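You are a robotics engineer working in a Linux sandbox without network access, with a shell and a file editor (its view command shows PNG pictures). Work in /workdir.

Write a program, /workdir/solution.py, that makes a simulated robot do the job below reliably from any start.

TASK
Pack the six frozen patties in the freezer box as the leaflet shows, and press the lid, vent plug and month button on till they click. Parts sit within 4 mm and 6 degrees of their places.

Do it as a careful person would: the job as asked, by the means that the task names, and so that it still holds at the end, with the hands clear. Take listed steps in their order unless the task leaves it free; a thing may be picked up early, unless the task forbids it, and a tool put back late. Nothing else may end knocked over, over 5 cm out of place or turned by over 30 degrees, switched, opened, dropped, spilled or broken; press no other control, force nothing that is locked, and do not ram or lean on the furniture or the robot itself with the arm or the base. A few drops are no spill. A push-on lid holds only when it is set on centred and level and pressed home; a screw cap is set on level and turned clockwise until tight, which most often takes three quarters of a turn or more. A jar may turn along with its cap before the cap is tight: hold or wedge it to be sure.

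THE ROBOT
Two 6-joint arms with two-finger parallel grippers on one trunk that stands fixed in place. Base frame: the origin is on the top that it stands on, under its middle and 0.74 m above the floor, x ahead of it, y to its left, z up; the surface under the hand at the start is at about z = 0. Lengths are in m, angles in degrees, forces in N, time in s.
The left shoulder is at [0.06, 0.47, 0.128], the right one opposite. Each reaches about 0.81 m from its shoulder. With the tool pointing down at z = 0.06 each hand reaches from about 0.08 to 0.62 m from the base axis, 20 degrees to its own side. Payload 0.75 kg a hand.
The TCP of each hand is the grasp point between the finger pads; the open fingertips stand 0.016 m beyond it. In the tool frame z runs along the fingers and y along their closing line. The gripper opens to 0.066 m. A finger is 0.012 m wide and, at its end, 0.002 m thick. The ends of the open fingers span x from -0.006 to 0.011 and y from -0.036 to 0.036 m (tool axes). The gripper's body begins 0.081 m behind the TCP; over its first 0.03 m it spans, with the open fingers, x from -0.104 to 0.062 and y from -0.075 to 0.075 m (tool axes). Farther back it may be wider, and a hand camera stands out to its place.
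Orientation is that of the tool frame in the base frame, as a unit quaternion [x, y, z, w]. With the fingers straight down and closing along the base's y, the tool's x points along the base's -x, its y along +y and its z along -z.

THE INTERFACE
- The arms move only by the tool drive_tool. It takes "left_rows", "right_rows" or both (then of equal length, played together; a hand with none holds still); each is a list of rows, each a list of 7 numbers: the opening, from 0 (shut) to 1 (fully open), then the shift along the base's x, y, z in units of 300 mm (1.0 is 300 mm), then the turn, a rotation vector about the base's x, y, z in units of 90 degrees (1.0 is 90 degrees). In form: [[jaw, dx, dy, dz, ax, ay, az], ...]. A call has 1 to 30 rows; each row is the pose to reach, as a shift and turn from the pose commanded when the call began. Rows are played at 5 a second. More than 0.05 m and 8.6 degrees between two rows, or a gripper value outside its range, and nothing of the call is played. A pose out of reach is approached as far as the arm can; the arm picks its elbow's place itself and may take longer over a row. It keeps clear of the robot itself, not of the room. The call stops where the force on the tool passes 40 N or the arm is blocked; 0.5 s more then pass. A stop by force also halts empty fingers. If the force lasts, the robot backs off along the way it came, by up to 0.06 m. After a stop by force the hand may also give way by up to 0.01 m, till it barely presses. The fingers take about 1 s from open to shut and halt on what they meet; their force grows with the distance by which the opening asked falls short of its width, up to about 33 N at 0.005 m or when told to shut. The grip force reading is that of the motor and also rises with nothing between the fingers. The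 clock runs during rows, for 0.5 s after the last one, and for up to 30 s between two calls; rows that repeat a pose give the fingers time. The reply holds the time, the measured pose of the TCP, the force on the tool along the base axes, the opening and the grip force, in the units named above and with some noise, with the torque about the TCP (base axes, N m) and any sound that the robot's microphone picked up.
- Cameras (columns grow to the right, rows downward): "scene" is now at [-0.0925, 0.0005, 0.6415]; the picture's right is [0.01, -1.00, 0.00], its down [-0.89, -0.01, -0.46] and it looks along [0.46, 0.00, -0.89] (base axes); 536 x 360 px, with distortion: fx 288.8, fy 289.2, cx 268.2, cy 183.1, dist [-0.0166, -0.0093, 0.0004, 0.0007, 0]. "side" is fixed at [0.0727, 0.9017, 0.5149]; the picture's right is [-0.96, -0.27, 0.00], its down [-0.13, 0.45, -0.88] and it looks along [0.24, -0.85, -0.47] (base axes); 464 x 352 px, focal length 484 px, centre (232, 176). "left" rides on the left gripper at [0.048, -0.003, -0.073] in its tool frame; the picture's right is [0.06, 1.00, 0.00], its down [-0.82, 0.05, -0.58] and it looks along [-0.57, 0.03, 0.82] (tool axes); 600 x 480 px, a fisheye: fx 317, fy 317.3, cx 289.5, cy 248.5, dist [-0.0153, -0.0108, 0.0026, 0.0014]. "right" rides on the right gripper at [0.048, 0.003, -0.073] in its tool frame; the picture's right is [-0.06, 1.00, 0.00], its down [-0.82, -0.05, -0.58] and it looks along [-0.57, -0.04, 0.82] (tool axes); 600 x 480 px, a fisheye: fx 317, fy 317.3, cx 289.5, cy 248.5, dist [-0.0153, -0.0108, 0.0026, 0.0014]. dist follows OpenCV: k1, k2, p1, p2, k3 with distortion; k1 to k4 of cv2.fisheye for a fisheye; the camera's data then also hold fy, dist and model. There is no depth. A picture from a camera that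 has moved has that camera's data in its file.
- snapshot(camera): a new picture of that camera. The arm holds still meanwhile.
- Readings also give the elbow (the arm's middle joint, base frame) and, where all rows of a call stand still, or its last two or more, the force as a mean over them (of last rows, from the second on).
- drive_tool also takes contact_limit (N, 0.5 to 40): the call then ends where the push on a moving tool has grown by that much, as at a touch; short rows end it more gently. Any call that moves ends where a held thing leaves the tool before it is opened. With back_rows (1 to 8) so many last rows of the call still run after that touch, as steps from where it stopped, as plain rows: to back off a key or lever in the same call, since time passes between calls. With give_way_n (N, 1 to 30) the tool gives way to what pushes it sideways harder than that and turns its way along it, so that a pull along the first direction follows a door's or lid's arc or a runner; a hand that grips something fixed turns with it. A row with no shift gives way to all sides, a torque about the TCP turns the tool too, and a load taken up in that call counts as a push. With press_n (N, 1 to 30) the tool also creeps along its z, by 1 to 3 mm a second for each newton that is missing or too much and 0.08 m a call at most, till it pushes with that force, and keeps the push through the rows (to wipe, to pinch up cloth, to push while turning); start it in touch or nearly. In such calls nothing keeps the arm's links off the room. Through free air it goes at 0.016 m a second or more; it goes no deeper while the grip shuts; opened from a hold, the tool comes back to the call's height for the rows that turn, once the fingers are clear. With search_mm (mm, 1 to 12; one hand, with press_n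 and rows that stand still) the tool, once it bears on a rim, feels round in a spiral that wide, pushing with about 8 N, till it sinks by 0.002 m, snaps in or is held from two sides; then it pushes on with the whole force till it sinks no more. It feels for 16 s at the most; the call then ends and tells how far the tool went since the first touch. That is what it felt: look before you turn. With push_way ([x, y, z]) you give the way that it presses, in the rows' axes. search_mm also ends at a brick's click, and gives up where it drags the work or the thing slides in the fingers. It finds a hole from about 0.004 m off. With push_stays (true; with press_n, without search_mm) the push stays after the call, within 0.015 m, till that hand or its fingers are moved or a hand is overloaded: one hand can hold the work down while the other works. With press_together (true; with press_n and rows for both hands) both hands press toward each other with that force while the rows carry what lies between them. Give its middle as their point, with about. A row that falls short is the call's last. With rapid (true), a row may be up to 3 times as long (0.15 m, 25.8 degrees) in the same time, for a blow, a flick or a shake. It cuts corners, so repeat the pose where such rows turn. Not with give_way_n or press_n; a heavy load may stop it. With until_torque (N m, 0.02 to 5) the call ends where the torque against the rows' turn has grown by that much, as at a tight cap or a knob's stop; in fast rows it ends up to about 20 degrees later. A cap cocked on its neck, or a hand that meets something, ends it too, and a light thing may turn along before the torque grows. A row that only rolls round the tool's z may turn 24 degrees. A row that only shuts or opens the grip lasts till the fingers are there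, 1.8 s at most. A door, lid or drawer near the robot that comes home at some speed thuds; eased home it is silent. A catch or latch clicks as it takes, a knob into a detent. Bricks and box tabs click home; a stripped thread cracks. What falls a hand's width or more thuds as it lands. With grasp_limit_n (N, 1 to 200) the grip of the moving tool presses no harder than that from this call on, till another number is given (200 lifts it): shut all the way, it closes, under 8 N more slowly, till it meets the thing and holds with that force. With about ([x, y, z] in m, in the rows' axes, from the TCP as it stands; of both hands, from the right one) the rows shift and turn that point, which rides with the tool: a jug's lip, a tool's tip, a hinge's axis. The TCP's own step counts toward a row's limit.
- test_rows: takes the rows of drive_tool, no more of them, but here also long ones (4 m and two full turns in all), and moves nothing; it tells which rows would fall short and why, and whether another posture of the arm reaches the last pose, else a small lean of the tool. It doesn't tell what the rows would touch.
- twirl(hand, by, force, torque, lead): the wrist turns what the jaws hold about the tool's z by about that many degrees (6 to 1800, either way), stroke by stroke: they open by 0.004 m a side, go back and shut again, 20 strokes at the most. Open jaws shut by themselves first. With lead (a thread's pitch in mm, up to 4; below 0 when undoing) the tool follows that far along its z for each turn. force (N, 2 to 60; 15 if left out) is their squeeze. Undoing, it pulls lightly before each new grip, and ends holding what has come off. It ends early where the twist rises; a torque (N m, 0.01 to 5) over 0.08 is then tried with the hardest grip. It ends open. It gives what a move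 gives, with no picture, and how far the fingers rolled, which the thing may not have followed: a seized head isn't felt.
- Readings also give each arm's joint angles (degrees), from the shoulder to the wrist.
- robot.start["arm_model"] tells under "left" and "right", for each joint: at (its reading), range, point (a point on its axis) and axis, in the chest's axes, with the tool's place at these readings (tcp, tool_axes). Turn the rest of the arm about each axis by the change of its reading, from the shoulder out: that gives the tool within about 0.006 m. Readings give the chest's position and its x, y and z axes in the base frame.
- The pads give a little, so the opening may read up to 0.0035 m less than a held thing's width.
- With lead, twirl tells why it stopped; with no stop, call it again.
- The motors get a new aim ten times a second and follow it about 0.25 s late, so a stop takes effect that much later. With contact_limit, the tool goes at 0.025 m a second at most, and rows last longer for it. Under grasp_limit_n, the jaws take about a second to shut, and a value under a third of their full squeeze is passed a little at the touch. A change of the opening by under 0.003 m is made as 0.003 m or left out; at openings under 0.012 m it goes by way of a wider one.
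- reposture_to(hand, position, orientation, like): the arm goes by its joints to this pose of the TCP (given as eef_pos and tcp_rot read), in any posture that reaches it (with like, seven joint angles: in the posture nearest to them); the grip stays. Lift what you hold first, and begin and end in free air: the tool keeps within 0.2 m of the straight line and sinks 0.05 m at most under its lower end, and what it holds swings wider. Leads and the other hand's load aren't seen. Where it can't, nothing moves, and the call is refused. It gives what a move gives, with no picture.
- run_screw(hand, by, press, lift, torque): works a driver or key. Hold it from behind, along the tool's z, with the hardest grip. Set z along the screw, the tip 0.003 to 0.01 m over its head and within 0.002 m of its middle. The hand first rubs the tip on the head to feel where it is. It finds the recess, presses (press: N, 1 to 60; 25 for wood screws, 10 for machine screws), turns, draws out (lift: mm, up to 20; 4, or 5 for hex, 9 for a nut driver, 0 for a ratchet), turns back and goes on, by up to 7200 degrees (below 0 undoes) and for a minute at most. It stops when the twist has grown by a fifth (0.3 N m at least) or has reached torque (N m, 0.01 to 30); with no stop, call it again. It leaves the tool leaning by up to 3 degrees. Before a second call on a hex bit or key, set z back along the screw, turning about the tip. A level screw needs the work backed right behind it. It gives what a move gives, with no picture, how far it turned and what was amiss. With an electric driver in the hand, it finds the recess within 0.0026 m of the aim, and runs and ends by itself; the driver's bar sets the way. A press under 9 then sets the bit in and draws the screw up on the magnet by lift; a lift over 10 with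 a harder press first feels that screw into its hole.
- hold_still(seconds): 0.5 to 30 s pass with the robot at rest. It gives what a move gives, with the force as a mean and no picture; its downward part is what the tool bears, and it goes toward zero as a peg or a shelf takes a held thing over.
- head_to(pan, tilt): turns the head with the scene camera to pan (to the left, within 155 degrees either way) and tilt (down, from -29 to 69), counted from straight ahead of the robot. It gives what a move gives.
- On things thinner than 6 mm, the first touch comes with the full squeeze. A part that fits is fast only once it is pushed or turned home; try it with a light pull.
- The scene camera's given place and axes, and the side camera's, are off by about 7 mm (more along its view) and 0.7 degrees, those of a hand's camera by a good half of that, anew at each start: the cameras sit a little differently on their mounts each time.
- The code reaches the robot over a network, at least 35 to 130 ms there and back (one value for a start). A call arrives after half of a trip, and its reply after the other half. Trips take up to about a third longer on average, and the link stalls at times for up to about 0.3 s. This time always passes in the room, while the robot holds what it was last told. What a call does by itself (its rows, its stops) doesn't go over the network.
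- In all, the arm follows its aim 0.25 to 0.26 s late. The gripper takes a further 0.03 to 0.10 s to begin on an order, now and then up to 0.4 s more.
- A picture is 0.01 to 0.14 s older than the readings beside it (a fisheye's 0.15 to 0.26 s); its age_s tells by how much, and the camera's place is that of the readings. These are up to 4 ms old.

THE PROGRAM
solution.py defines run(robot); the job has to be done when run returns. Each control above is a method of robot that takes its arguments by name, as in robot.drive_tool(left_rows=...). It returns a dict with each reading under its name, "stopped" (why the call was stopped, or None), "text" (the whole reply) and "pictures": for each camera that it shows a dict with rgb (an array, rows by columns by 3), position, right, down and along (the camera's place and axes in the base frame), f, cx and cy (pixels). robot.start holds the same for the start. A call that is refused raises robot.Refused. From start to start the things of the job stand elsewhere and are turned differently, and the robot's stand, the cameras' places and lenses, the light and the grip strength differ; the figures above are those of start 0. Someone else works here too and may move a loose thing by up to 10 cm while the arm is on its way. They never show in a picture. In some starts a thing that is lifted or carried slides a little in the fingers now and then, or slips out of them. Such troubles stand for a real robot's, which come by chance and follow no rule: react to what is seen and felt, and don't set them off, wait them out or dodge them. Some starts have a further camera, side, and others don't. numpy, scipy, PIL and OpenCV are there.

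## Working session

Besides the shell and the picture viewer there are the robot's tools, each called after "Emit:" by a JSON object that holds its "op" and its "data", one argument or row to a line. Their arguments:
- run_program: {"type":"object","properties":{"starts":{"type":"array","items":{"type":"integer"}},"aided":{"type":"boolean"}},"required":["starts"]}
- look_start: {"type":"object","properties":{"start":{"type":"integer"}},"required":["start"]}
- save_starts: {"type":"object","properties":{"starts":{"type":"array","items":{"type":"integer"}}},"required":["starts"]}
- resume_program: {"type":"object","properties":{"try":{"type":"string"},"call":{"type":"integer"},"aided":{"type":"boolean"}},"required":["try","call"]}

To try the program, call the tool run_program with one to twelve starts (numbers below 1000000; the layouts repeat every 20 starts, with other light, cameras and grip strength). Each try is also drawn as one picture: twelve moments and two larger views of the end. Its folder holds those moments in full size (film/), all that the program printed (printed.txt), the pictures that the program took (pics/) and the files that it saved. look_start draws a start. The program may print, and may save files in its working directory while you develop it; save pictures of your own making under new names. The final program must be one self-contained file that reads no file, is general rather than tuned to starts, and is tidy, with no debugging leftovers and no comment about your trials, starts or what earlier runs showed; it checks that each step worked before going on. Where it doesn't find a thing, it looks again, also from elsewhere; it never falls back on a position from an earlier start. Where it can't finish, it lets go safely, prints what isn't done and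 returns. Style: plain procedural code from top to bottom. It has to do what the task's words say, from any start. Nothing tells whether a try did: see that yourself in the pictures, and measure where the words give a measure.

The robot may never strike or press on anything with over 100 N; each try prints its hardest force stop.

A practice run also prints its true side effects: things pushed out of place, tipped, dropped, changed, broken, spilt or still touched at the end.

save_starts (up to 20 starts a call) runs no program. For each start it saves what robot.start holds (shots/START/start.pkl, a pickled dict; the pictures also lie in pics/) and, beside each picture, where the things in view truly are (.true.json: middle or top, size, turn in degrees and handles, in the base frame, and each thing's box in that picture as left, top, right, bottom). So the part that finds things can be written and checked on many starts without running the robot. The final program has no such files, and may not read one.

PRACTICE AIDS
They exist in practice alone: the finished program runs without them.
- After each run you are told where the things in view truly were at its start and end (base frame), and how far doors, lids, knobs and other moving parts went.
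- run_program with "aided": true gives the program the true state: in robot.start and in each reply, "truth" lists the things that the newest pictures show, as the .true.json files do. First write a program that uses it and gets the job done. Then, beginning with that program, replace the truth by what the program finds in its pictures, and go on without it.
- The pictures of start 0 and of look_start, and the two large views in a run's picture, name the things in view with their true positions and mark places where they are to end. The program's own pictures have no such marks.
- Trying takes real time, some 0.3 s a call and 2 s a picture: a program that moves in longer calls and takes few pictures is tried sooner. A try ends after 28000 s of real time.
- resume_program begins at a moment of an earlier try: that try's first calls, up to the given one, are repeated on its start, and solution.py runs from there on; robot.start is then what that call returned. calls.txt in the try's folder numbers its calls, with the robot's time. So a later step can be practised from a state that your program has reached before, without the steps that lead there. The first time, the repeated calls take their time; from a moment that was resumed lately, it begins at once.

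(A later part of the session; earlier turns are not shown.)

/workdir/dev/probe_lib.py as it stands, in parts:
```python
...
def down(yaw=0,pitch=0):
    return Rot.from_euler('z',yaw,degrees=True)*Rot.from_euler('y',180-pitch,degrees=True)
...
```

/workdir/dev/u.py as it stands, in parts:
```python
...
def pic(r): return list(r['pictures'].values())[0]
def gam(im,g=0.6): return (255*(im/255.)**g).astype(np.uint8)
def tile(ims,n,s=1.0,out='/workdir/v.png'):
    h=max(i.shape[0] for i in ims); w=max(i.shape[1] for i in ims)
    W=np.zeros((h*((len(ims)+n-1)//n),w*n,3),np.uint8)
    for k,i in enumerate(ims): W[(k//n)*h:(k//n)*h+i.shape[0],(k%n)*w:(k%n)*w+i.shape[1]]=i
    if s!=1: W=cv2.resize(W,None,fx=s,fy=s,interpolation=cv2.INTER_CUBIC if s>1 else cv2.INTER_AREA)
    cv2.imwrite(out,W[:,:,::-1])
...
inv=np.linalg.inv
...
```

```bash
mkdir -p /workdir/src; cd /workdir/src; cat > a_geom.py <<'EOF'
import cv2
import numpy as np
from numpy.linalg import inv, norm
from scipy.spatial import ConvexHull
from scipy.spatial.transform import Rotation

# ---------------------------------------------------------------- poses

UP = np.array([0.0, 0.0, 1.0])
FINGERS_DOWN = np.diag([-1.0, 1.0, -1.0, 1.0])


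def twist(d):
    """The pose with shift d[:3] and rotation vector d[3:]."""
    pose = np.eye(4)
    pose[:3, :3] = Rotation.from_rotvec(d[3:6]).as_matrix()
    pose[:3, 3] = d[:3]
    return pose


def untwist(pose):
    return np.r_[pose[:3, 3], Rotation.from_matrix(pose[:3, :3]).as_rotvec()]


def frame(x=0.0, y=0.0, z=0.0, yaw=0.0):
    return twist([x, y, z, 0.0, 0.0, np.radians(yaw)])


def gap(goal, pose):
    """Shift and turn, in base axes, that take pose to goal."""
    turn = Rotation.from_matrix(goal[:3, :3] @ pose[:3, :3].T).as_rotvec()
    return np.r_[goal[:3, 3] - pose[:3, 3], turn]


def shifted(pose, d):
    """The pose shifted by d[:3] and turned by d[3:], both in base axes."""
    out = pose.copy()
    out[:3, 3] += d[:3]
    if len(d) > 3:
        out[:3, :3] = Rotation.from_rotvec(d[3:]).as_matrix() @ pose[:3, :3]
    return out


def mapped(pose, points):
    return np.asarray(points) @ pose[:3, :3].T + pose[:3, 3]


def yaw_of(pose):
    """Turn about the vertical in degrees; holds for things and for the tool pointing down."""
    return np.degrees(np.arctan2(-pose[0, 1], pose[1, 1]))


def tilt_of(pose):
    return np.degrees(np.arccos(min(1.0, abs(pose[2, 2]))))


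def levelled(pose):
    return frame(*pose[:3, 3], yaw_of(pose))


def wrapped(angle, period=360.0):
    return (angle + period / 2) % period - period / 2


def apart(a, b):
    """Level distance between two poses."""
    return norm(a[:2, 3] - b[:2, 3])


# ---------------------------------------------------------------- cameras


def camera_pose(pic):
    pose = np.eye(4)
    pose[:3, :3] = Rotation.from_matrix(np.array([pic["right"], pic["down"], pic["along"]]).T).as_matrix()
    pose[:3, 3] = pic["position"]
    return pose


def project(pic, points):
    """Pixels of points given in the camera's frame."""
    x, y, z = points[..., 0], points[..., 1], points[..., 2]
    k = pic.get("dist", np.zeros(5))
    if pic.get("model") == "fisheye":
        r = np.hypot(x, y) + 1e-12
        t = np.minimum(np.arctan2(r, z), 1.5)
        t2 = t * t
        scale = t * (1 + t2 * (k[0] + t2 * (k[1] + t2 * (k[2] + t2 * k[3])))) / r
        a, b = x * scale, y * scale
    else:
        a, b = x / np.maximum(z, 1e-3), y / np.maximum(z, 1e-3)
        r2 = np.minimum(a * a + b * b, 2.5)
        scale = 1 + r2 * (k[0] + r2 * (k[1] + r2 * k[4]))
        a, b = (a * scale + 2 * k[2] * a * b + k[3] * (r2 + 2 * a * a),
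                b * scale + k[2] * (r2 + 2 * b * b) + 2 * k[3] * a * b)
    return np.stack([pic["f"] * a + pic["cx"], pic.get("fy", pic["f"]) * b + pic["cy"]], -1)


def in_picture(pic, uv, margin=4):
    rows, cols = pic["rgb"].shape[:2]
    ok = (uv[..., 0] > margin) & (uv[..., 0] < cols - 1 - margin)
    ok &= (uv[..., 1] > margin) & (uv[..., 1] < rows - 1 - margin)
    if pic.get("model") == "fisheye":
        ok &= np.hypot(uv[..., 0] - pic["cx"], uv[..., 1] - pic["cy"]) < pic["f"]
    return ok


def sample(image, uv):
    """The image's values at a two-dimensional array of pixels."""
    uv = uv.astype(np.float32)
    return cv2.remap(image, uv[..., 0], uv[..., 1], cv2.INTER_LINEAR, borderMode=cv2.BORDER_REPLICATE)


def smooth(pic, sigma=0.7):
    key = ("smooth", sigma)
    if key not in pic:
        pic[key] = cv2.GaussianBlur(pic["rgb"].astype(np.float32), (0, 0), sigma)
    return pic[key]


# ---------------------------------------------------------------- solids that hide what lies behind them


def solid(points, grow=0.0):
    """The planes that bound the convex hull of the points."""
    planes = np.unique(np.round(ConvexHull(points).equations, 7), axis=0)
    planes[:, 3] -= grow
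    return planes


def block(cx, cy, hx, hy, z0, z1, grow=0.0):
    return solid([[cx + a * hx, cy + b * hy, z] for a in (1, -1) for b in (1, -1) for z in (z0, z1)], grow)


def drum(cx, cy, radius, z0, z1, grow=0.0):
    turn = np.arange(16) * np.pi / 8
    return solid([[cx + radius * np.cos(a), cy + radius * np.sin(a), z] for a in turn for z in (z0, z1)], grow)


def blocked(planes, eye, points, reach=1.0):
    """Whether the line from the eye, up to reach times the way to each point, meets the solid."""
    start = planes[:, :3] @ eye + planes[:, 3]
    rate = (points - eye) @ planes[:, :3].T
    t = -start / np.where(abs(rate) < 1e-12, 1e-12, rate)
    return np.maximum(np.where(rate < 0, t, 0).max(1), 0) < np.minimum(np.where(rate >= 0, t, 99).min(1), reach)


def hidden(covers, points):
    """Which points (camera frame) lie behind one of the covers, each a pose and its solids."""
    out = np.zeros(len(points), bool)
    for pose, solids in covers:
        back = inv(pose)
        local = mapped(back, points)
        for planes in solids:
            out |= blocked(planes, back[:3, 3], local)
    return out


def gripper_solids(opening):
    blade = [[0.008, 0, 0.016], [-0.0023, 0, 0.016], [0.008, 0.002, 0.016], [-0.0023, 0.002, 0.016],
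             [-0.0207, 0.005, -0.035], [-0.0207, 0.02, -0.035], [0.0136, 0.0163, -0.015], [0.0136, 0, -0.015],
             [0.016, 0, -0.035], [0.016, 0.02, -0.035]]
    root = [[x, y, z] for y in (0.003, 0.023) for x, z in
            [(0.016, -0.026), (0.027, -0.036), (0.029, -0.046), (0.024, -0.085), (-0.028, -0.085), (-0.028, -0.048),
             (-0.0207, -0.035)]]
    solids = [solid((np.array(part) + [0, opening / 2, 0]) * [1, side, 1], 0.0013)
              for part in (blade, root) for side in (1, -1)]
    return solids + [block(-0.041, 0, 0.069, 0.09, -0.12, -0.079)]


EOF
cat > b_edges.py <<'EOF'
# ---------------------------------------------------------------- edge models
# An edge point is a row: place (3), the normals of the two faces that meet there (3 + 3), and its look.

WHITE, GROOVE, BLUE, SPOT, CLEAR, TOP, BLACK, GLINT, ROUND = range(9)
STEP, LINE, ANY = range(3)
# look: weights of red, green and blue; shape of the profile; judged by hue alone; an outline only;
# the contrast that counts half; scatter in pixels
LOOKS = np.array([
    [0.0, 0.0, 1.0, STEP, 0, 1, 0.20, 0.5],
    [-0.33, -0.33, -0.33, LINE, 0, 0, 0.03, 1.2],
    [-1.0, 0.0, 1.0, STEP, 0, 1, 0.30, 0.5],
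    [1.0, 0.0, -1.0, STEP, 0, 0, 0.50, 0.4],
    [-1.0, 0.0, 1.0, STEP, 1, 1, 0.07, 0.7],
    [0.33, 0.33, 0.33, STEP, 0, 0, 0.08, 1.0],
    [-0.33, -0.33, -0.33, STEP, 0, 0, 0.30, 0.5],
    [-1.0, 0.0, 1.0, LINE, 1, 0, 0.025, 0.7],
    [0.0, 0.0, 0.0, ANY, 0, 1, 0.20, 0.8],
])


def line_edge(a, b, first, second, look, step=0.004, trim=0.003):
    a, b = np.array(a, float), np.array(b, float)
    length = norm(b - a)
    count = max(2, int((length - 2 * trim) / step + 1.41))
    share = np.linspace(trim / length, 1 - trim / length, count)[:, None]
    return np.c_[a + (b - a) * share, np.tile(np.r_[first, second, look], (count, 1))]


def square_edge(cx, cy, hx, hy, z, face, look, trim=0.003):
    sides = []
    for s in (1, -1):
        sides.append(line_edge([cx + s * hx, cy - hy, z], [cx + s * hx, cy + hy, z], face, [s, 0, 0], look, trim=trim))
        sides.append(line_edge([cx - hx, cy + s * hy, z], [cx + hx, cy + s * hy, z], face, [0, s, 0], look, trim=trim))
    return np.vstack(sides)


def upright_edges(cx, cy, hx, hy, z0, z1, look):
    return np.vstack([line_edge([cx + a * hx, cy + b * hy, z0], [cx + a * hx, cy + b * hy, z1], [a, 0, 0], [0, b, 0], look)
                      for a in (1, -1) for b in (1, -1)])


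def circle_edge(cx, cy, radius, z, face, look, count=36):
    turn = np.arange(count) * 2 * np.pi / count
    out = np.c_[np.cos(turn), np.sin(turn), np.zeros(count)]
    return np.c_[out * radius + [cx, cy, z], np.tile(face, (count, 1)), out, np.full(count, look)]


# Sizes of the parts. A rack's and a round part's origin is the middle of its underside,
# the box's the middle of its rim and the lid's the middle of its top face.
BOX_X, BOX_Y, BOX_HEIGHT, BOX_WALL = 0.086, 0.055, 0.073, 0.003
RACK_X, RACK_Y, RACK_HEIGHT, RACK_PLATE = 0.0815, 0.0505, 0.022, 0.004
RING_X, RING_RADIUS = 0.0435, 0.0305
LID_X, LID_Y, LID_DEPTH, LID_HANDLE = 0.09, 0.059, 0.011, 0.018
PEG_X = {"plug": -0.0544, "button": 0.0544}
SPOT_RADIUS = {"plug": 0.015, "button": 0.021}
RADIUS = {"patty": 0.0266, "plug": 0.012, "button": 0.018}
HEIGHT = {"patty": 0.016, "plug": 0.0145, "button": 0.0145}


def rack_model():
    edges = [square_edge(0, 0, RACK_X, RACK_Y, RACK_PLATE, UP, WHITE, 0.01),
             square_edge(0, 0, RACK_X, RACK_Y, 0, -UP, WHITE, 0.01),
             square_edge(0, 0, 0.0037, 0.0275, RACK_HEIGHT, UP, TOP, 0.002)]
    solids = [block(0, 0, 0.004, 0.028, 0, RACK_HEIGHT)]
    for a in (1, -1):
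        edges.append(circle_edge(a * RING_X, 0, RING_RADIUS, RACK_PLATE + 0.0005, UP, GROOVE))
        for b in (1, -1):
            post = (a * (RACK_X - 0.004), b * (RACK_Y - 0.004), 0.004, 0.004)
            edges += [square_edge(*post, RACK_HEIGHT, UP, WHITE, 0.002), upright_edges(*post, RACK_PLATE, RACK_HEIGHT, WHITE)]
            solids.append(block(*post, 0, RACK_HEIGHT))
    return {"edges": np.vstack(edges), "solids": solids + [block(0, 0, RACK_X, RACK_Y, 0, RACK_PLATE)]}


def lid_model():
    edges = [square_edge(0, 0, LID_X, LID_Y, 0, UP, BLUE), square_edge(0, 0, LID_X, LID_Y, -LID_DEPTH, -UP, BLUE)]
    edges += [circle_edge(PEG_X[kind], 0, SPOT_RADIUS[kind], 0, UP, SPOT, 32) for kind in PEG_X]
    return {"edges": np.vstack(edges),
            "solids": [block(0, 0, 0.007, 0.025, 0, LID_HANDLE), block(0, 0, LID_X, LID_Y, -LID_DEPTH, 0)]}


def box_model():
    edges = [square_edge(0, 0, BOX_X, BOX_Y, 0, UP, CLEAR, 0.006),
             square_edge(0, 0, BOX_X, BOX_Y, -BOX_HEIGHT, -UP, CLEAR, 0.006),
             upright_edges(0, 0, BOX_X - 0.0006, BOX_Y - 0.0006, -BOX_HEIGHT, 0, CLEAR),
             square_edge(0, 0, BOX_X - 0.0012, BOX_Y - 0.0012, 0, UP, GLINT, 0.006)]
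    return {"edges": np.vstack(edges), "solids": []}


def round_model(kind):
    edges = [circle_edge(0, 0, RADIUS[kind], HEIGHT[kind], UP, ROUND, 60), circle_edge(0, 0, RADIUS[kind], 0, -UP, ROUND, 60)]
    return {"edges": np.vstack(edges), "solids": [drum(0, 0, RADIUS[kind], 0, HEIGHT[kind])]}


def finger_model(opening):
    near, far = [0.008, 0, 0.016], [-0.0023, 0, 0.016]
    lines = [(near, far, [0, -1, 1]), (far, [-0.0207, 0.0051, -0.035], [-1, -1, 0]),
             ([0.008, 0.0008, 0.016], [0.0136, 0.0163, -0.015], [0, 1, 1])]
    edges = []
    for side in (1, -1):
        for a, b, out in lines:
            a, b = (np.array([a, b]) + [0, opening / 2, 0]) * [1, side, 1]
            along = (b - a) / norm(b - a)
            face = np.cross(along, np.array(out) * [1, side, 1])
            out = np.cross(face, along)
            face *= np.sign(face @ ([0.048, 0, -0.073] - a))
            edges.append(line_edge(a, b, face / norm(face), out / norm(out), BLACK, 0.0016, 0.002))
    return {"edges": np.vstack(edges), "solids": []}


MODELS = {"rack": rack_model(), "lid": lid_model(), "box": box_model(), **{kind: round_model(kind) for kind in RADIUS}}


# ---------------------------------------------------------------- fitting a model to a picture


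def edges_in_view(pic, pose, model, covers):
    """The model's edge points that the camera sees when the thing has this pose in the camera's frame."""
    edges = model["edges"]
    eye = inv(pose)[:3, 3]
    sight = eye - edges[:, :3]
    first, second = (sight * edges[:, 3:6]).sum(1) > 0, (sight * edges[:, 6:9]).sum(1) > 0
    outline = LOOKS[edges[:, 9].astype(int), 5] > 0
    edges, outline = edges[np.where(outline, first != second, first)], outline[np.where(outline, first != second, first)]
    ok = np.ones(len(edges), bool)
    beside = edges[:, :3] + 0.0006 * (edges[:, 3:6] + edges[:, 6:9])
    for planes in model["solids"]:
        ok &= ~blocked(planes, eye, beside, np.where(outline, 2.0, 1.0))
    points = mapped(pose, edges[:, :3])
    return edges[ok & ~hidden(covers, points) & in_picture(pic, project(pic, points))]


def edge_geometry(pic, pose, edges):
    """Pixels, outward normals, and how the pixels move with a small twist of the thing."""
    points, tiny = edges[:, :3], 1e-5
    uv = project(pic, mapped(pose, points))
    rate = np.stack([project(pic, mapped(pose, points + tiny * axis)) - uv for axis in np.eye(3)], -1) / tiny
    along = np.einsum("nij,nj->ni", rate, np.cross(edges[:, 3:6], edges[:, 6:9]))
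    normal = np.c_[-along[:, 1], along[:, 0]] / (norm(along, axis=1)[:, None] + 1e-9)
    outward = edges[:, 3:6] * LOOKS[edges[:, 9].astype(int), 5:6] + edges[:, 6:9]
    normal *= np.sign(np.einsum("ni,nij,nj->n", normal, rate, outward))[:, None]
    return uv, normal, np.concatenate([rate, np.cross(points[:, None, :], rate)], -1)


def contrast(inner, middle, outer, looks):
    """How strongly colours taken across an edge show the edge's look, in units of that look's contrast."""
    shape, hue = looks[..., 3], looks[..., 4] > 0
    level = np.maximum(inner.mean(-1), outer.mean(-1)) + 15
    a, m, b = ((c * looks[..., :3]).sum(-1) / np.where(hue, c.mean(-1) + 15, 1.0) for c in (inner, middle, outer))
    raw = np.where(shape == STEP, a - b, np.where(shape == LINE, m - np.maximum(a, b), norm(inner - outer, axis=-1)))
    return raw, np.maximum(raw / np.where(hue, 1.0, level) / looks[..., 6], 0)


def edge_peaks(pic, uv, normal, looks, reach):
    """For each edge point the likeliest places along its normal (pixels), and their weights."""
    steps = np.arange(-reach - 3, reach + 3.01, 0.5)
    along = np.c_[-normal[:, 1], normal[:, 0]][:, None]
    spots = uv[:, None] + steps[None, :, None] * normal[:, None]
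    colours = sum(sample(smooth(pic), spots + k * along) for k in (-2.4, -0.8, 0.8, 2.4)) / 4
    centre = np.arange(6, len(steps) - 6)
    half = np.where(looks[:, 3] == LINE, 6, 3)[:, None]
    rows = np.arange(len(uv))[:, None]
    raw, strength = contrast(colours[rows, centre - half], colours[:, centre], colours[rows, centre + half], looks[:, None])
    before, here, after = raw[:, :-2], raw[:, 1:-1], raw[:, 2:]
    weight = ((here >= before) & (here > after)) * (strength ** 2 / (1 + strength ** 2))[:, 1:-1]
    place = steps[centre[1:-1]] + 0.25 * np.clip((before - after) / np.minimum(before - 2 * here + after, -1e-9), -1, 1)
    best = np.argsort(-weight, axis=1)[:, :4]
    return place[rows, best], weight[rows, best]


def search_edges(pic, pose, model, covers, span, turn):
    """The best match on a grid of level shifts (up to span) and turns (up to turn degrees)."""
    edges = edges_in_view(pic, pose, model, covers)
    edges = edges[::len(edges) // 120 + 1]
    if len(edges) < 8:
        return pose
    looks = LOOKS[edges[:, 9].astype(int)]
    grid = np.arange(-span, span + 1e-9, max(0.0015, span / 14))
    shifts = np.stack(np.meshgrid(grid, grid, [0.0]), -1).reshape(-1, 1, 3)
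    best_score, best_pose = -1.0, pose
    for yaw in np.linspace(-turn, turn, 2 * int(np.ceil(turn / 2)) + 1):
        turned = pose @ frame(yaw=yaw)
        normal = edge_geometry(pic, turned, edges)[1]
        uv = project(pic, mapped(turned, edges[:, :3] + shifts))
        strength = contrast(*(sample(smooth(pic, 1.6), uv + k * normal) for k in (-4, 0, 4)), looks)[1]
        score = (strength ** 2 / (1 + strength ** 2)).mean(1)
        if score.max() > best_score:
            best_score, best_pose = score.max(), turned @ frame(*shifts[score.argmax(), 0])
    return best_pose


def fit_edges(pic, pose, model, covers, expected, cov):
    """Draws the model from pose onto the picture's edges, under a prior round the expected pose.

    Gives the pose in the camera's frame, the share of edge points that found their edge, their
    number, and the information that the edges alone hold about the pose; None if too little shows.
    """
    prior = inv(cov)
    for reach, widths, starts in ((12, (4, 3, 3, 2, 2, 1.5, 1.2, 1.2), 48), (5, (1.5, 1.2, 1.0), 1), (4, (1.0, 1.0), 1)):
        edges = edges_in_view(pic, pose, model, covers)
        if len(edges) < 12:
            return None
        looks = LOOKS[edges[:, 9].astype(int)]
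        uv, normal, rate = edge_geometry(pic, pose, edges)
        rate = np.einsum("ni,nij->nj", normal, rate)
        place, weight = edge_peaks(pic, uv, normal, looks, reach)
        offset = untwist(inv(expected) @ pose)
        spread = np.linalg.cholesky(inv(prior + rate.T @ rate / len(rate) / 9.0))
        tries = np.random.default_rng(0).normal(size=(starts, 6)) @ spread.T
        tries[0] = 0
        for width in widths:
            near = weight * np.exp(-0.5 * ((place - (tries @ rate.T)[:, :, None]) / width) ** 2)
            found = near.sum(2)
            aim = (near * place).sum(2) / (found + 1e-9)
            trust = found / (found + 0.3) / (looks[:, 7] ** 2 + (0.4 * width) ** 2) / 5
            info = (rate.T * trust[:, None]) @ rate
            tries = np.linalg.solve(info + prior, ((trust * aim) @ rate - prior @ offset)[..., None])[..., 0]
        away = tries + offset
        best = np.argmax(np.minimum(found, 1).sum(1) - 0.5 * ((away @ prior) * away).sum(1))
        pose = pose @ twist(tries[best])
    return {"pose": pose, "share": np.mean(found[best] > 0.3), "count": len(edges), "info": info[best],
            "edges": edges, "found": found[best]}


EOF
cat > ../dev/t1.py <<'EOF'
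import sys; sys.path.insert(0,'/workdir/dev')
from u import *
np.set_printoptions(suppress=True,linewidth=170)
for f in ['a_geom','b_edges']: exec(open(f'/workdir/src/{f}.py').read())
def overlay(p,r,s=2,g=.7):
    im=cv2.resize(gam(p['rgb'],g),None,fx=s,fy=s,interpolation=cv2.INTER_CUBIC)
    if r:
        for u,w in zip(project(p,mapped(r['pose'],r['edges'][:,:3])),r['found']): cv2.circle(im,tuple(np.round(u*s+(s-1)/2).astype(int)),1,(0,255,0) if w>.3 else (255,0,255),-1)
    return im
if __name__=='__main__':
  import time
  D=pickle.load(open('cal1.pkl','rb'))
  for k,v in D.items():
    if v['name']=='patty rack' and k[2]>1: continue
    kind={'freezer box':'box','freezer box lid':'lid','patty rack':'rack'}[v['name']]
    Two=v['Two']@frame(z={'box':BOX_HEIGHT,'lid':LID_DEPTH,'rack':0}[kind]); p=v['p']; t=time.time()
    T0=v['Tct']@inv(v['Twt'])@Two; cov=[(v['Tct'],gripper_solids(.066))]
    T=search_edges(p,T0,MODELS[kind],cov,.025,6)
    r=fit_edges(p,T,MODELS[kind],cov,T0,np.diag(np.array([.02,.02,.005,.04,.04,.1])**2)); v['r']=r
    Tt=Two@inv(r['pose'])@v['Tct']; g=gap(Tt,v['Twt'])
    print(k,kind,'%.2f %d'%(r['share'],r['count']),np.round(g[:3]*1e3,1),np.round(np.degrees(g[3:]),2),'%.2fs'%(time.time()-t))
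EOF
cd ../dev; python3 t1.py
```

```text
('004_start0', 'right', 0) rack 0.77 199 [ 0.1 -4.1  0.2] [-1.73 -0.18  3.42] 0.17s
('004_start0', 'right', 1) rack 0.87 227 [ 1.5 -5.1  1.3] [-0.89  0.82  2.98] 0.18s
('004_start0', 'right', 8) lid 1.00 186 [-0.4 -2.  -0.7] [-1.97 -0.03  3.03] 0.15s
('004_start0', 'right', 9) lid 1.00 174 [ 0.  -3.7  1.6] [-0.7   0.52  2.9 ] 0.15s
('004_start0', 'right', 10) lid 1.00 192 [ 1.4 -3.4  1.3] [-1.18  1.52  2.75] 0.14s
('004_start0', 'right', 11) lid 1.00 172 [-0.4 -1.6  0.3] [-2.27 -0.1   3.07] 0.14s
('004_start0', 'right', 12) lid 1.00 172 [-0.8 -2.2 -0.9] [-1.84 -0.18  3.06] 0.14s
('004_start0', 'right', 13) lid 1.00 194 [-1.2 -0.7 -1.2] [-2.55  0.14  3.44] 0.16s
('004_start0', 'right', 14) box 0.99 190 [-4.6 -6.9 -6.7] [-2.45 -0.17  2.1 ] 0.17s
('004_start0', 'right', 15) box 1.00 214 [ 4.6 -6.2  1.7] [-1.03 -0.69  2.28] 0.17s
('004_start0', 'right', 16) box 0.92 230 [ 4.5 -5.9  1.6] [-1.41 -0.13  2.12] 0.19s
('004_start0', 'right', 17) box 1.00 193 [ 5.8 -6.1  2.4] [-1.    0.62  1.9 ] 0.15s
('004_start0', 'right', 18) box 1.00 196 [ 1.6 -8.5  1.9] [-0.93  0.67  1.67] 0.15s
('004_start0', 'right', 19) box 0.98 179 [ 4.3 -5.1  2.3] [-1.53 -1.02  1.87] 0.14s
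('004_start0', 'left', 0) rack 0.80 223 [-1.   0.1  2. ] [0.11 0.67 2.2 ] 0.18s
('004_start0', 'left', 1) rack 0.84 252 [-0.4  0.9  1.3] [0.01 0.75 2.3 ] 0.14s
('004_start0', 'left', 14) box 0.95 179 [0.7 3.2 2.2] [0.68 0.89 1.42] 0.16s
('004_start0', 'left', 15) box 0.92 191 [1.3 4.9 2.2] [0.85 0.66 1.1 ] 0.16s
('004_start0', 'left', 16) box 0.93 195 [1.7 4.5 1.3] [-0.03  1.04  1.6 ] 0.16s
('004_start0', 'left', 17) box 0.96 220 [1.6 5.5 1.3] [-0.32  0.85  1.39] 0.17s
('004_start0', 'left', 18) box 0.85 222 [1.9 4.4 1.8] [0.66 1.25 1.66] 0.16s
('004_start0', 'left', 19) box 0.91 182 [0.7 3.  1.4] [0.78 0.78 1.69] 0.15s
('004_start20', 'right', 0) rack 0.77 204 [ 0.3 -3.9  0.1] [-2.21  0.89  3.63] 0.17s
('004_start20', 'right', 1) rack 0.81 239 [ 0.8 -5.1  1.2] [-1.94  0.89  3.23] 0.14s
('004_start20', 'right', 8) lid 1.00 185 [-0.5 -2.2 -0.4] [-2.45  0.98  3.15] 0.15s
('004_start20', 'right', 9) lid 1.00 173 [ 0.6 -3.9  1.7] [-1.6   1.11  3.12] 0.15s
('004_start20', 'right', 10) lid 1.00 193 [ 1.7 -4.3  1.6] [-2.09  1.24  2.95] 0.15s
('004_start20', 'right', 11) lid 1.00 172 [-0.2 -1.6  0.7] [-2.16  1.12  3.07] 0.15s
('004_start20', 'right', 12) lid 1.00 173 [-0.6 -2.6 -0.4] [-2.2   0.97  3.17] 0.15s
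('004_start20', 'right', 13) lid 1.00 195 [-0.8 -0.9 -1. ] [-1.68  0.79  3.65] 0.16s
('004_start20', 'right', 14) box 0.89 184 [-1.8 -8.6 -5.4] [-2.62  0.59  1.9 ] 0.15s
('004_start20', 'right', 15) box 0.95 221 [ 4.5 -6.6  2. ] [-1.93 -0.34  2.39] 0.17s
('004_start20', 'right', 16) box 0.93 231 [ 5.  -6.5  2.3] [-2.03 -0.62  2.29] 0.14s
('004_start20', 'right', 17) box 1.00 192 [ 6.1 -6.2  2.7] [-1.63 -0.32  2.1 ] 0.15s
('004_start20', 'right', 18) box 0.99 193 [ 2.7 -9.2  0.1] [-2.01  0.33  1.88] 0.16s
('004_start20', 'right', 19) box 0.84 176 [ 4.4 -5.6  2.4] [-1.95 -0.06  1.93] 0.15s
('004_start20', 'left', 0) rack 0.80 221 [-1.   0.3  1.7] [-0.26  0.79  2.5 ] 0.19s
('004_start20', 'left', 1) rack 0.83 264 [-1.1  1.1  1.6] [-0.1   0.8   2.57] 0.15s
('004_start20', 'left', 14) box 0.94 184 [1.1 3.  2. ] [0.44 1.29 1.66] 0.15s
('004_start20', 'left', 15) box 0.85 196 [2.1 4.8 2. ] [0.59 0.88 1.58] 0.17s
('004_start20', 'left', 16) box 0.79 231 [1.9 4.1 1.7] [0.77 1.46 1.83] 0.19s
('004_start20', 'left', 17) box 0.96 240 [1.7 5.3 1.2] [0.15 1.04 1.57] 0.19s
('004_start20', 'left', 18) box 0.81 223 [2.  4.4 1.1] [0.63 1.5  1.9 ] 0.18s
('004_start20', 'left', 19) box 0.88 189 [1.2 3.1 1.2] [0.38 1.06 1.86] 0.16s
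```

```bash
cd /workdir && ls -la . src dev runs && cat src/a_geom.py
```

```text
.:
total 11836
drwxr-xr-x  8 agent agent    4096 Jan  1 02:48 .
drwxr-xr-x 22 root  root     4096 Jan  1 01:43 ..
drwxr-xr-x  2 agent agent    4096 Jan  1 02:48 dev
-rw-r--r--  1 agent agent   26458 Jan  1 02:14 layouts.txt
-rw-r--r--  1 agent agent 3175926 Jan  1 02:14 m0.png
-rw-r--r--  1 agent agent 2126572 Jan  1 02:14 m1.png
drwxr-xr-x  2 agent agent    4096 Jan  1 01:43 pics
drwxr-xr-x  7 agent agent    4096 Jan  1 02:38 runs
drwxr-xr-x 22 agent agent    4096 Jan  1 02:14 shots
-rw-r--r--  1 agent agent    3809 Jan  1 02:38 solution.py
drwxr-xr-x  2 agent agent    4096 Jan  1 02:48 src
drwxr-xr-x  3 agent agent    4096 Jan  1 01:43 start0
-rw-r--r--  1 agent agent 3851765 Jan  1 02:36 v.png
-rw-r--r--  1 agent agent 2890268 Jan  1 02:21 v2.png

dev:
total 680404
drwxr-xr-x 2 agent agent      4096 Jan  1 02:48 .
drwxr-xr-x 8 agent agent      4096 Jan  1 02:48 ..
-rw-r--r-- 1 agent agent       542 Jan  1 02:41 an1.py
-rw-r--r-- 1 agent agent      2270 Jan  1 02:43 an2.py
-rw-r--r-- 1 agent agent       526 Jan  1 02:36 bx.py
-rw-r--r-- 1 agent agent 348316900 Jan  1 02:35 cal1.pkl
-rw-r--r-- 1 agent agent      1571 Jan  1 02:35 cal1.py
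-rw-r--r-- 1 agent agent 348330753 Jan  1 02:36 cal2.pkl
-rw-r--r-- 1 agent agent      1885 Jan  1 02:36 dims.py
-rw-r--r-- 1 agent agent      1420 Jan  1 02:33 f2.py
-rw-r--r-- 1 agent agent      2257 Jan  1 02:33 fing.pkl
-rw-r--r-- 1 agent agent      4254 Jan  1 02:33 fingcal.py
-rw-r--r-- 1 agent agent       757 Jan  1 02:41 kin.py
-rw-r--r-- 1 agent agent      1391 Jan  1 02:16 probe_lib.py
-rw-r--r-- 1 agent agent      1238 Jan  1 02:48 t1.py
-rw-r--r-- 1 agent agent      2551 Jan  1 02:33 u.py
-rw-r--r-- 1 agent agent      8640 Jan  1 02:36 vis0.py

runs:
total 28
drwxr-xr-x 7 agent agent 4096 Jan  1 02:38 .
drwxr-xr-x 8 agent agent 4096 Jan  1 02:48 ..
drwxr-xr-x 4 agent agent 4096 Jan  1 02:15 002_start0
drwxr-xr-x 4 agent agent 4096 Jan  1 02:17 003_start0
drwxr-xr-x 4 agent agent 4096 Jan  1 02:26 004_start0
drwxr-xr-x 4 agent agent 4096 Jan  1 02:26 004_start20
drwxr-xr-x 4 agent agent 4096 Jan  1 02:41 005_start0

src:
total 28
drwxr-xr-x 2 agent agent  4096 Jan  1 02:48 .
drwxr-xr-x 8 agent agent  4096 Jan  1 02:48 ..
-rw-r--r-- 1 agent agent  5803 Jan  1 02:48 a_geom.py
-rw-r--r-- 1 agent agent 11633 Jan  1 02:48 b_edges.py
import cv2
import numpy as np
from numpy.linalg import inv, norm
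from scipy.spatial import ConvexHull
from scipy.spatial.transform import Rotation

# ---------------------------------------------------------------- poses

UP = np.array([0.0, 0.0, 1.0])
FINGERS_DOWN = np.diag([-1.0, 1.0, -1.0, 1.0])


def twist(d):
    """The pose with shift d[:3] and rotation vector d[3:]."""
    pose = np.eye(4)
    pose[:3, :3] = Rotation.from_rotvec(d[3:6]).as_matrix()
    pose[:3, 3] = d[:3]
    return pose


def untwist(pose):
    return np.r_[pose[:3, 3], Rotation.from_matrix(pose[:3, :3]).as_rotvec()]


def frame(x=0.0, y=0.0, z=0.0, yaw=0.0):
    return twist([x, y, z, 0.0, 0.0, np.radians(yaw)])


def gap(goal, pose):
    """Shift and turn, in base axes, that take pose to goal."""
    turn = Rotation.from_matrix(goal[:3, :3] @ pose[:3, :3].T).as_rotvec()
    return np.r_[goal[:3, 3] - pose[:3, 3], turn]


def shifted(pose, d):
    """The pose shifted by d[:3] and turned by d[3:], both in base axes."""
    out = pose.copy()
    out[:3, 3] += d[:3]
    if len(d) > 3:
        out[:3, :3] = Rotation.from_rotvec(d[3:]).as_matrix() @ pose[:3, :3]
    return out


def mapped(pose, points):
    return np.asarray(points) @ pose[:3, :3].T + pose[:3, 3]


def yaw_of(pose):
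    """Turn about the vertical in degrees; holds for things and for the tool pointing down."""
    return np.degrees(np.arctan2(-pose[0, 1], pose[1, 1]))


def tilt_of(pose):
    return np.degrees(np.arccos(min(1.0, abs(pose[2, 2]))))


def levelled(pose):
    return frame(*pose[:3, 3], yaw_of(pose))


def wrapped(angle, period=360.0):
    return (angle + period / 2) % period - period / 2


def apart(a, b):
    """Level distance between two poses."""
    return norm(a[:2, 3] - b[:2, 3])


# ---------------------------------------------------------------- cameras


def camera_pose(pic):
    pose = np.eye(4)
    pose[:3, :3] = Rotation.from_matrix(np.array([pic["right"], pic["down"], pic["along"]]).T).as_matrix()
    pose[:3, 3] = pic["position"]
    return pose


def project(pic, points):
    """Pixels of points given in the camera's frame."""
    x, y, z = points[..., 0], points[..., 1], points[..., 2]
    k = pic.get("dist", np.zeros(5))
    if pic.get("model") == "fisheye":
        r = np.hypot(x, y) + 1e-12
        t = np.minimum(np.arctan2(r, z), 1.5)
        t2 = t * t
        scale = t * (1 + t2 * (k[0] + t2 * (k[1] + t2 * (k[2] + t2 * k[3])))) / r
        a, b = x * scale, y * scale
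    else:
        a, b = x / np.maximum(z, 1e-3), y / np.maximum(z, 1e-3)
        r2 = np.minimum(a * a + b * b, 2.5)
        scale = 1 + r2 * (k[0] + r2 * (k[1] + r2 * k[4]))
        a, b = (a * scale + 2 * k[2] * a * b + k[3] * (r2 + 2 * a * a),
                b * scale + k[2] * (r2 + 2 * b * b) + 2 * k[3] * a * b)
    return np.stack([pic["f"] * a + pic["cx"], pic.get("fy", pic["f"]) * b + pic["cy"]], -1)


def in_picture(pic, uv, margin=4):
    rows, cols = pic["rgb"].shape[:2]
    ok = (uv[..., 0] > margin) & (uv[..., 0] < cols - 1 - margin)
    ok &= (uv[..., 1] > margin) & (uv[..., 1] < rows - 1 - margin)
    if pic.get("model") == "fisheye":
        ok &= np.hypot(uv[..., 0] - pic["cx"], uv[..., 1] - pic["cy"]) < pic["f"]
    return ok


def sample(image, uv):
    """The image's values at a two-dimensional array of pixels."""
    uv = uv.astype(np.float32)
    return cv2.remap(image, uv[..., 0], uv[..., 1], cv2.INTER_LINEAR, borderMode=cv2.BORDER_REPLICATE)


def smooth(pic, sigma=0.7):
    key = ("smooth", sigma)
    if key not in pic:
        pic[key] = cv2.GaussianBlur(pic["rgb"].astype(np.float32), (0, 0), sigma)
    return pic[key]


# ---------------------------------------------------------------- solids that hide what lies behind them


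def solid(points, grow=0.0):
    """The planes that bound the convex hull of the points."""
    planes = np.unique(np.round(ConvexHull(points).equations, 7), axis=0)
    planes[:, 3] -= grow
    return planes


def block(cx, cy, hx, hy, z0, z1, grow=0.0):
    return solid([[cx + a * hx, cy + b * hy, z] for a in (1, -1) for b in (1, -1) for z in (z0, z1)], grow)


def drum(cx, cy, radius, z0, z1, grow=0.0):
    turn = np.arange(16) * np.pi / 8
    return solid([[cx + radius * np.cos(a), cy + radius * np.sin(a), z] for a in turn for z in (z0, z1)], grow)


def blocked(planes, eye, points, reach=1.0):
    """Whether the line from the eye, up to reach times the way to each point, meets the solid."""
    start = planes[:, :3] @ eye + planes[:, 3]
    rate = (points - eye) @ planes[:, :3].T
    t = -start / np.where(abs(rate) < 1e-12, 1e-12, rate)
    return np.maximum(np.where(rate < 0, t, 0).max(1), 0) < np.minimum(np.where(rate >= 0, t, 99).min(1), reach)


def hidden(covers, points):
    """Which points (camera frame) lie behind one of the covers, each a pose and its solids."""
    out = np.zeros(len(points), bool)
    for pose, solids in covers:
        back = inv(pose)
        local = mapped(back, points)
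        for planes in solids:
            out |= blocked(planes, back[:3, 3], local)
    return out


def gripper_solids(opening):
    blade = [[0.008, 0, 0.016], [-0.0023, 0, 0.016], [0.008, 0.002, 0.016], [-0.0023, 0.002, 0.016],
             [-0.0207, 0.005, -0.035], [-0.0207, 0.02, -0.035], [0.0136, 0.0163, -0.015], [0.0136, 0, -0.015],
             [0.016, 0, -0.035], [0.016, 0.02, -0.035]]
    root = [[x, y, z] for y in (0.003, 0.023) for x, z in
            [(0.016, -0.026), (0.027, -0.036), (0.029, -0.046), (0.024, -0.085), (-0.028, -0.085), (-0.028, -0.048),
             (-0.0207, -0.035)]]
    solids = [solid((np.array(part) + [0, opening / 2, 0]) * [1, side, 1], 0.0013)
              for part in (blade, root) for side in (1, -1)]
    return solids + [block(-0.041, 0, 0.069, 0.09, -0.12, -0.079)]
```

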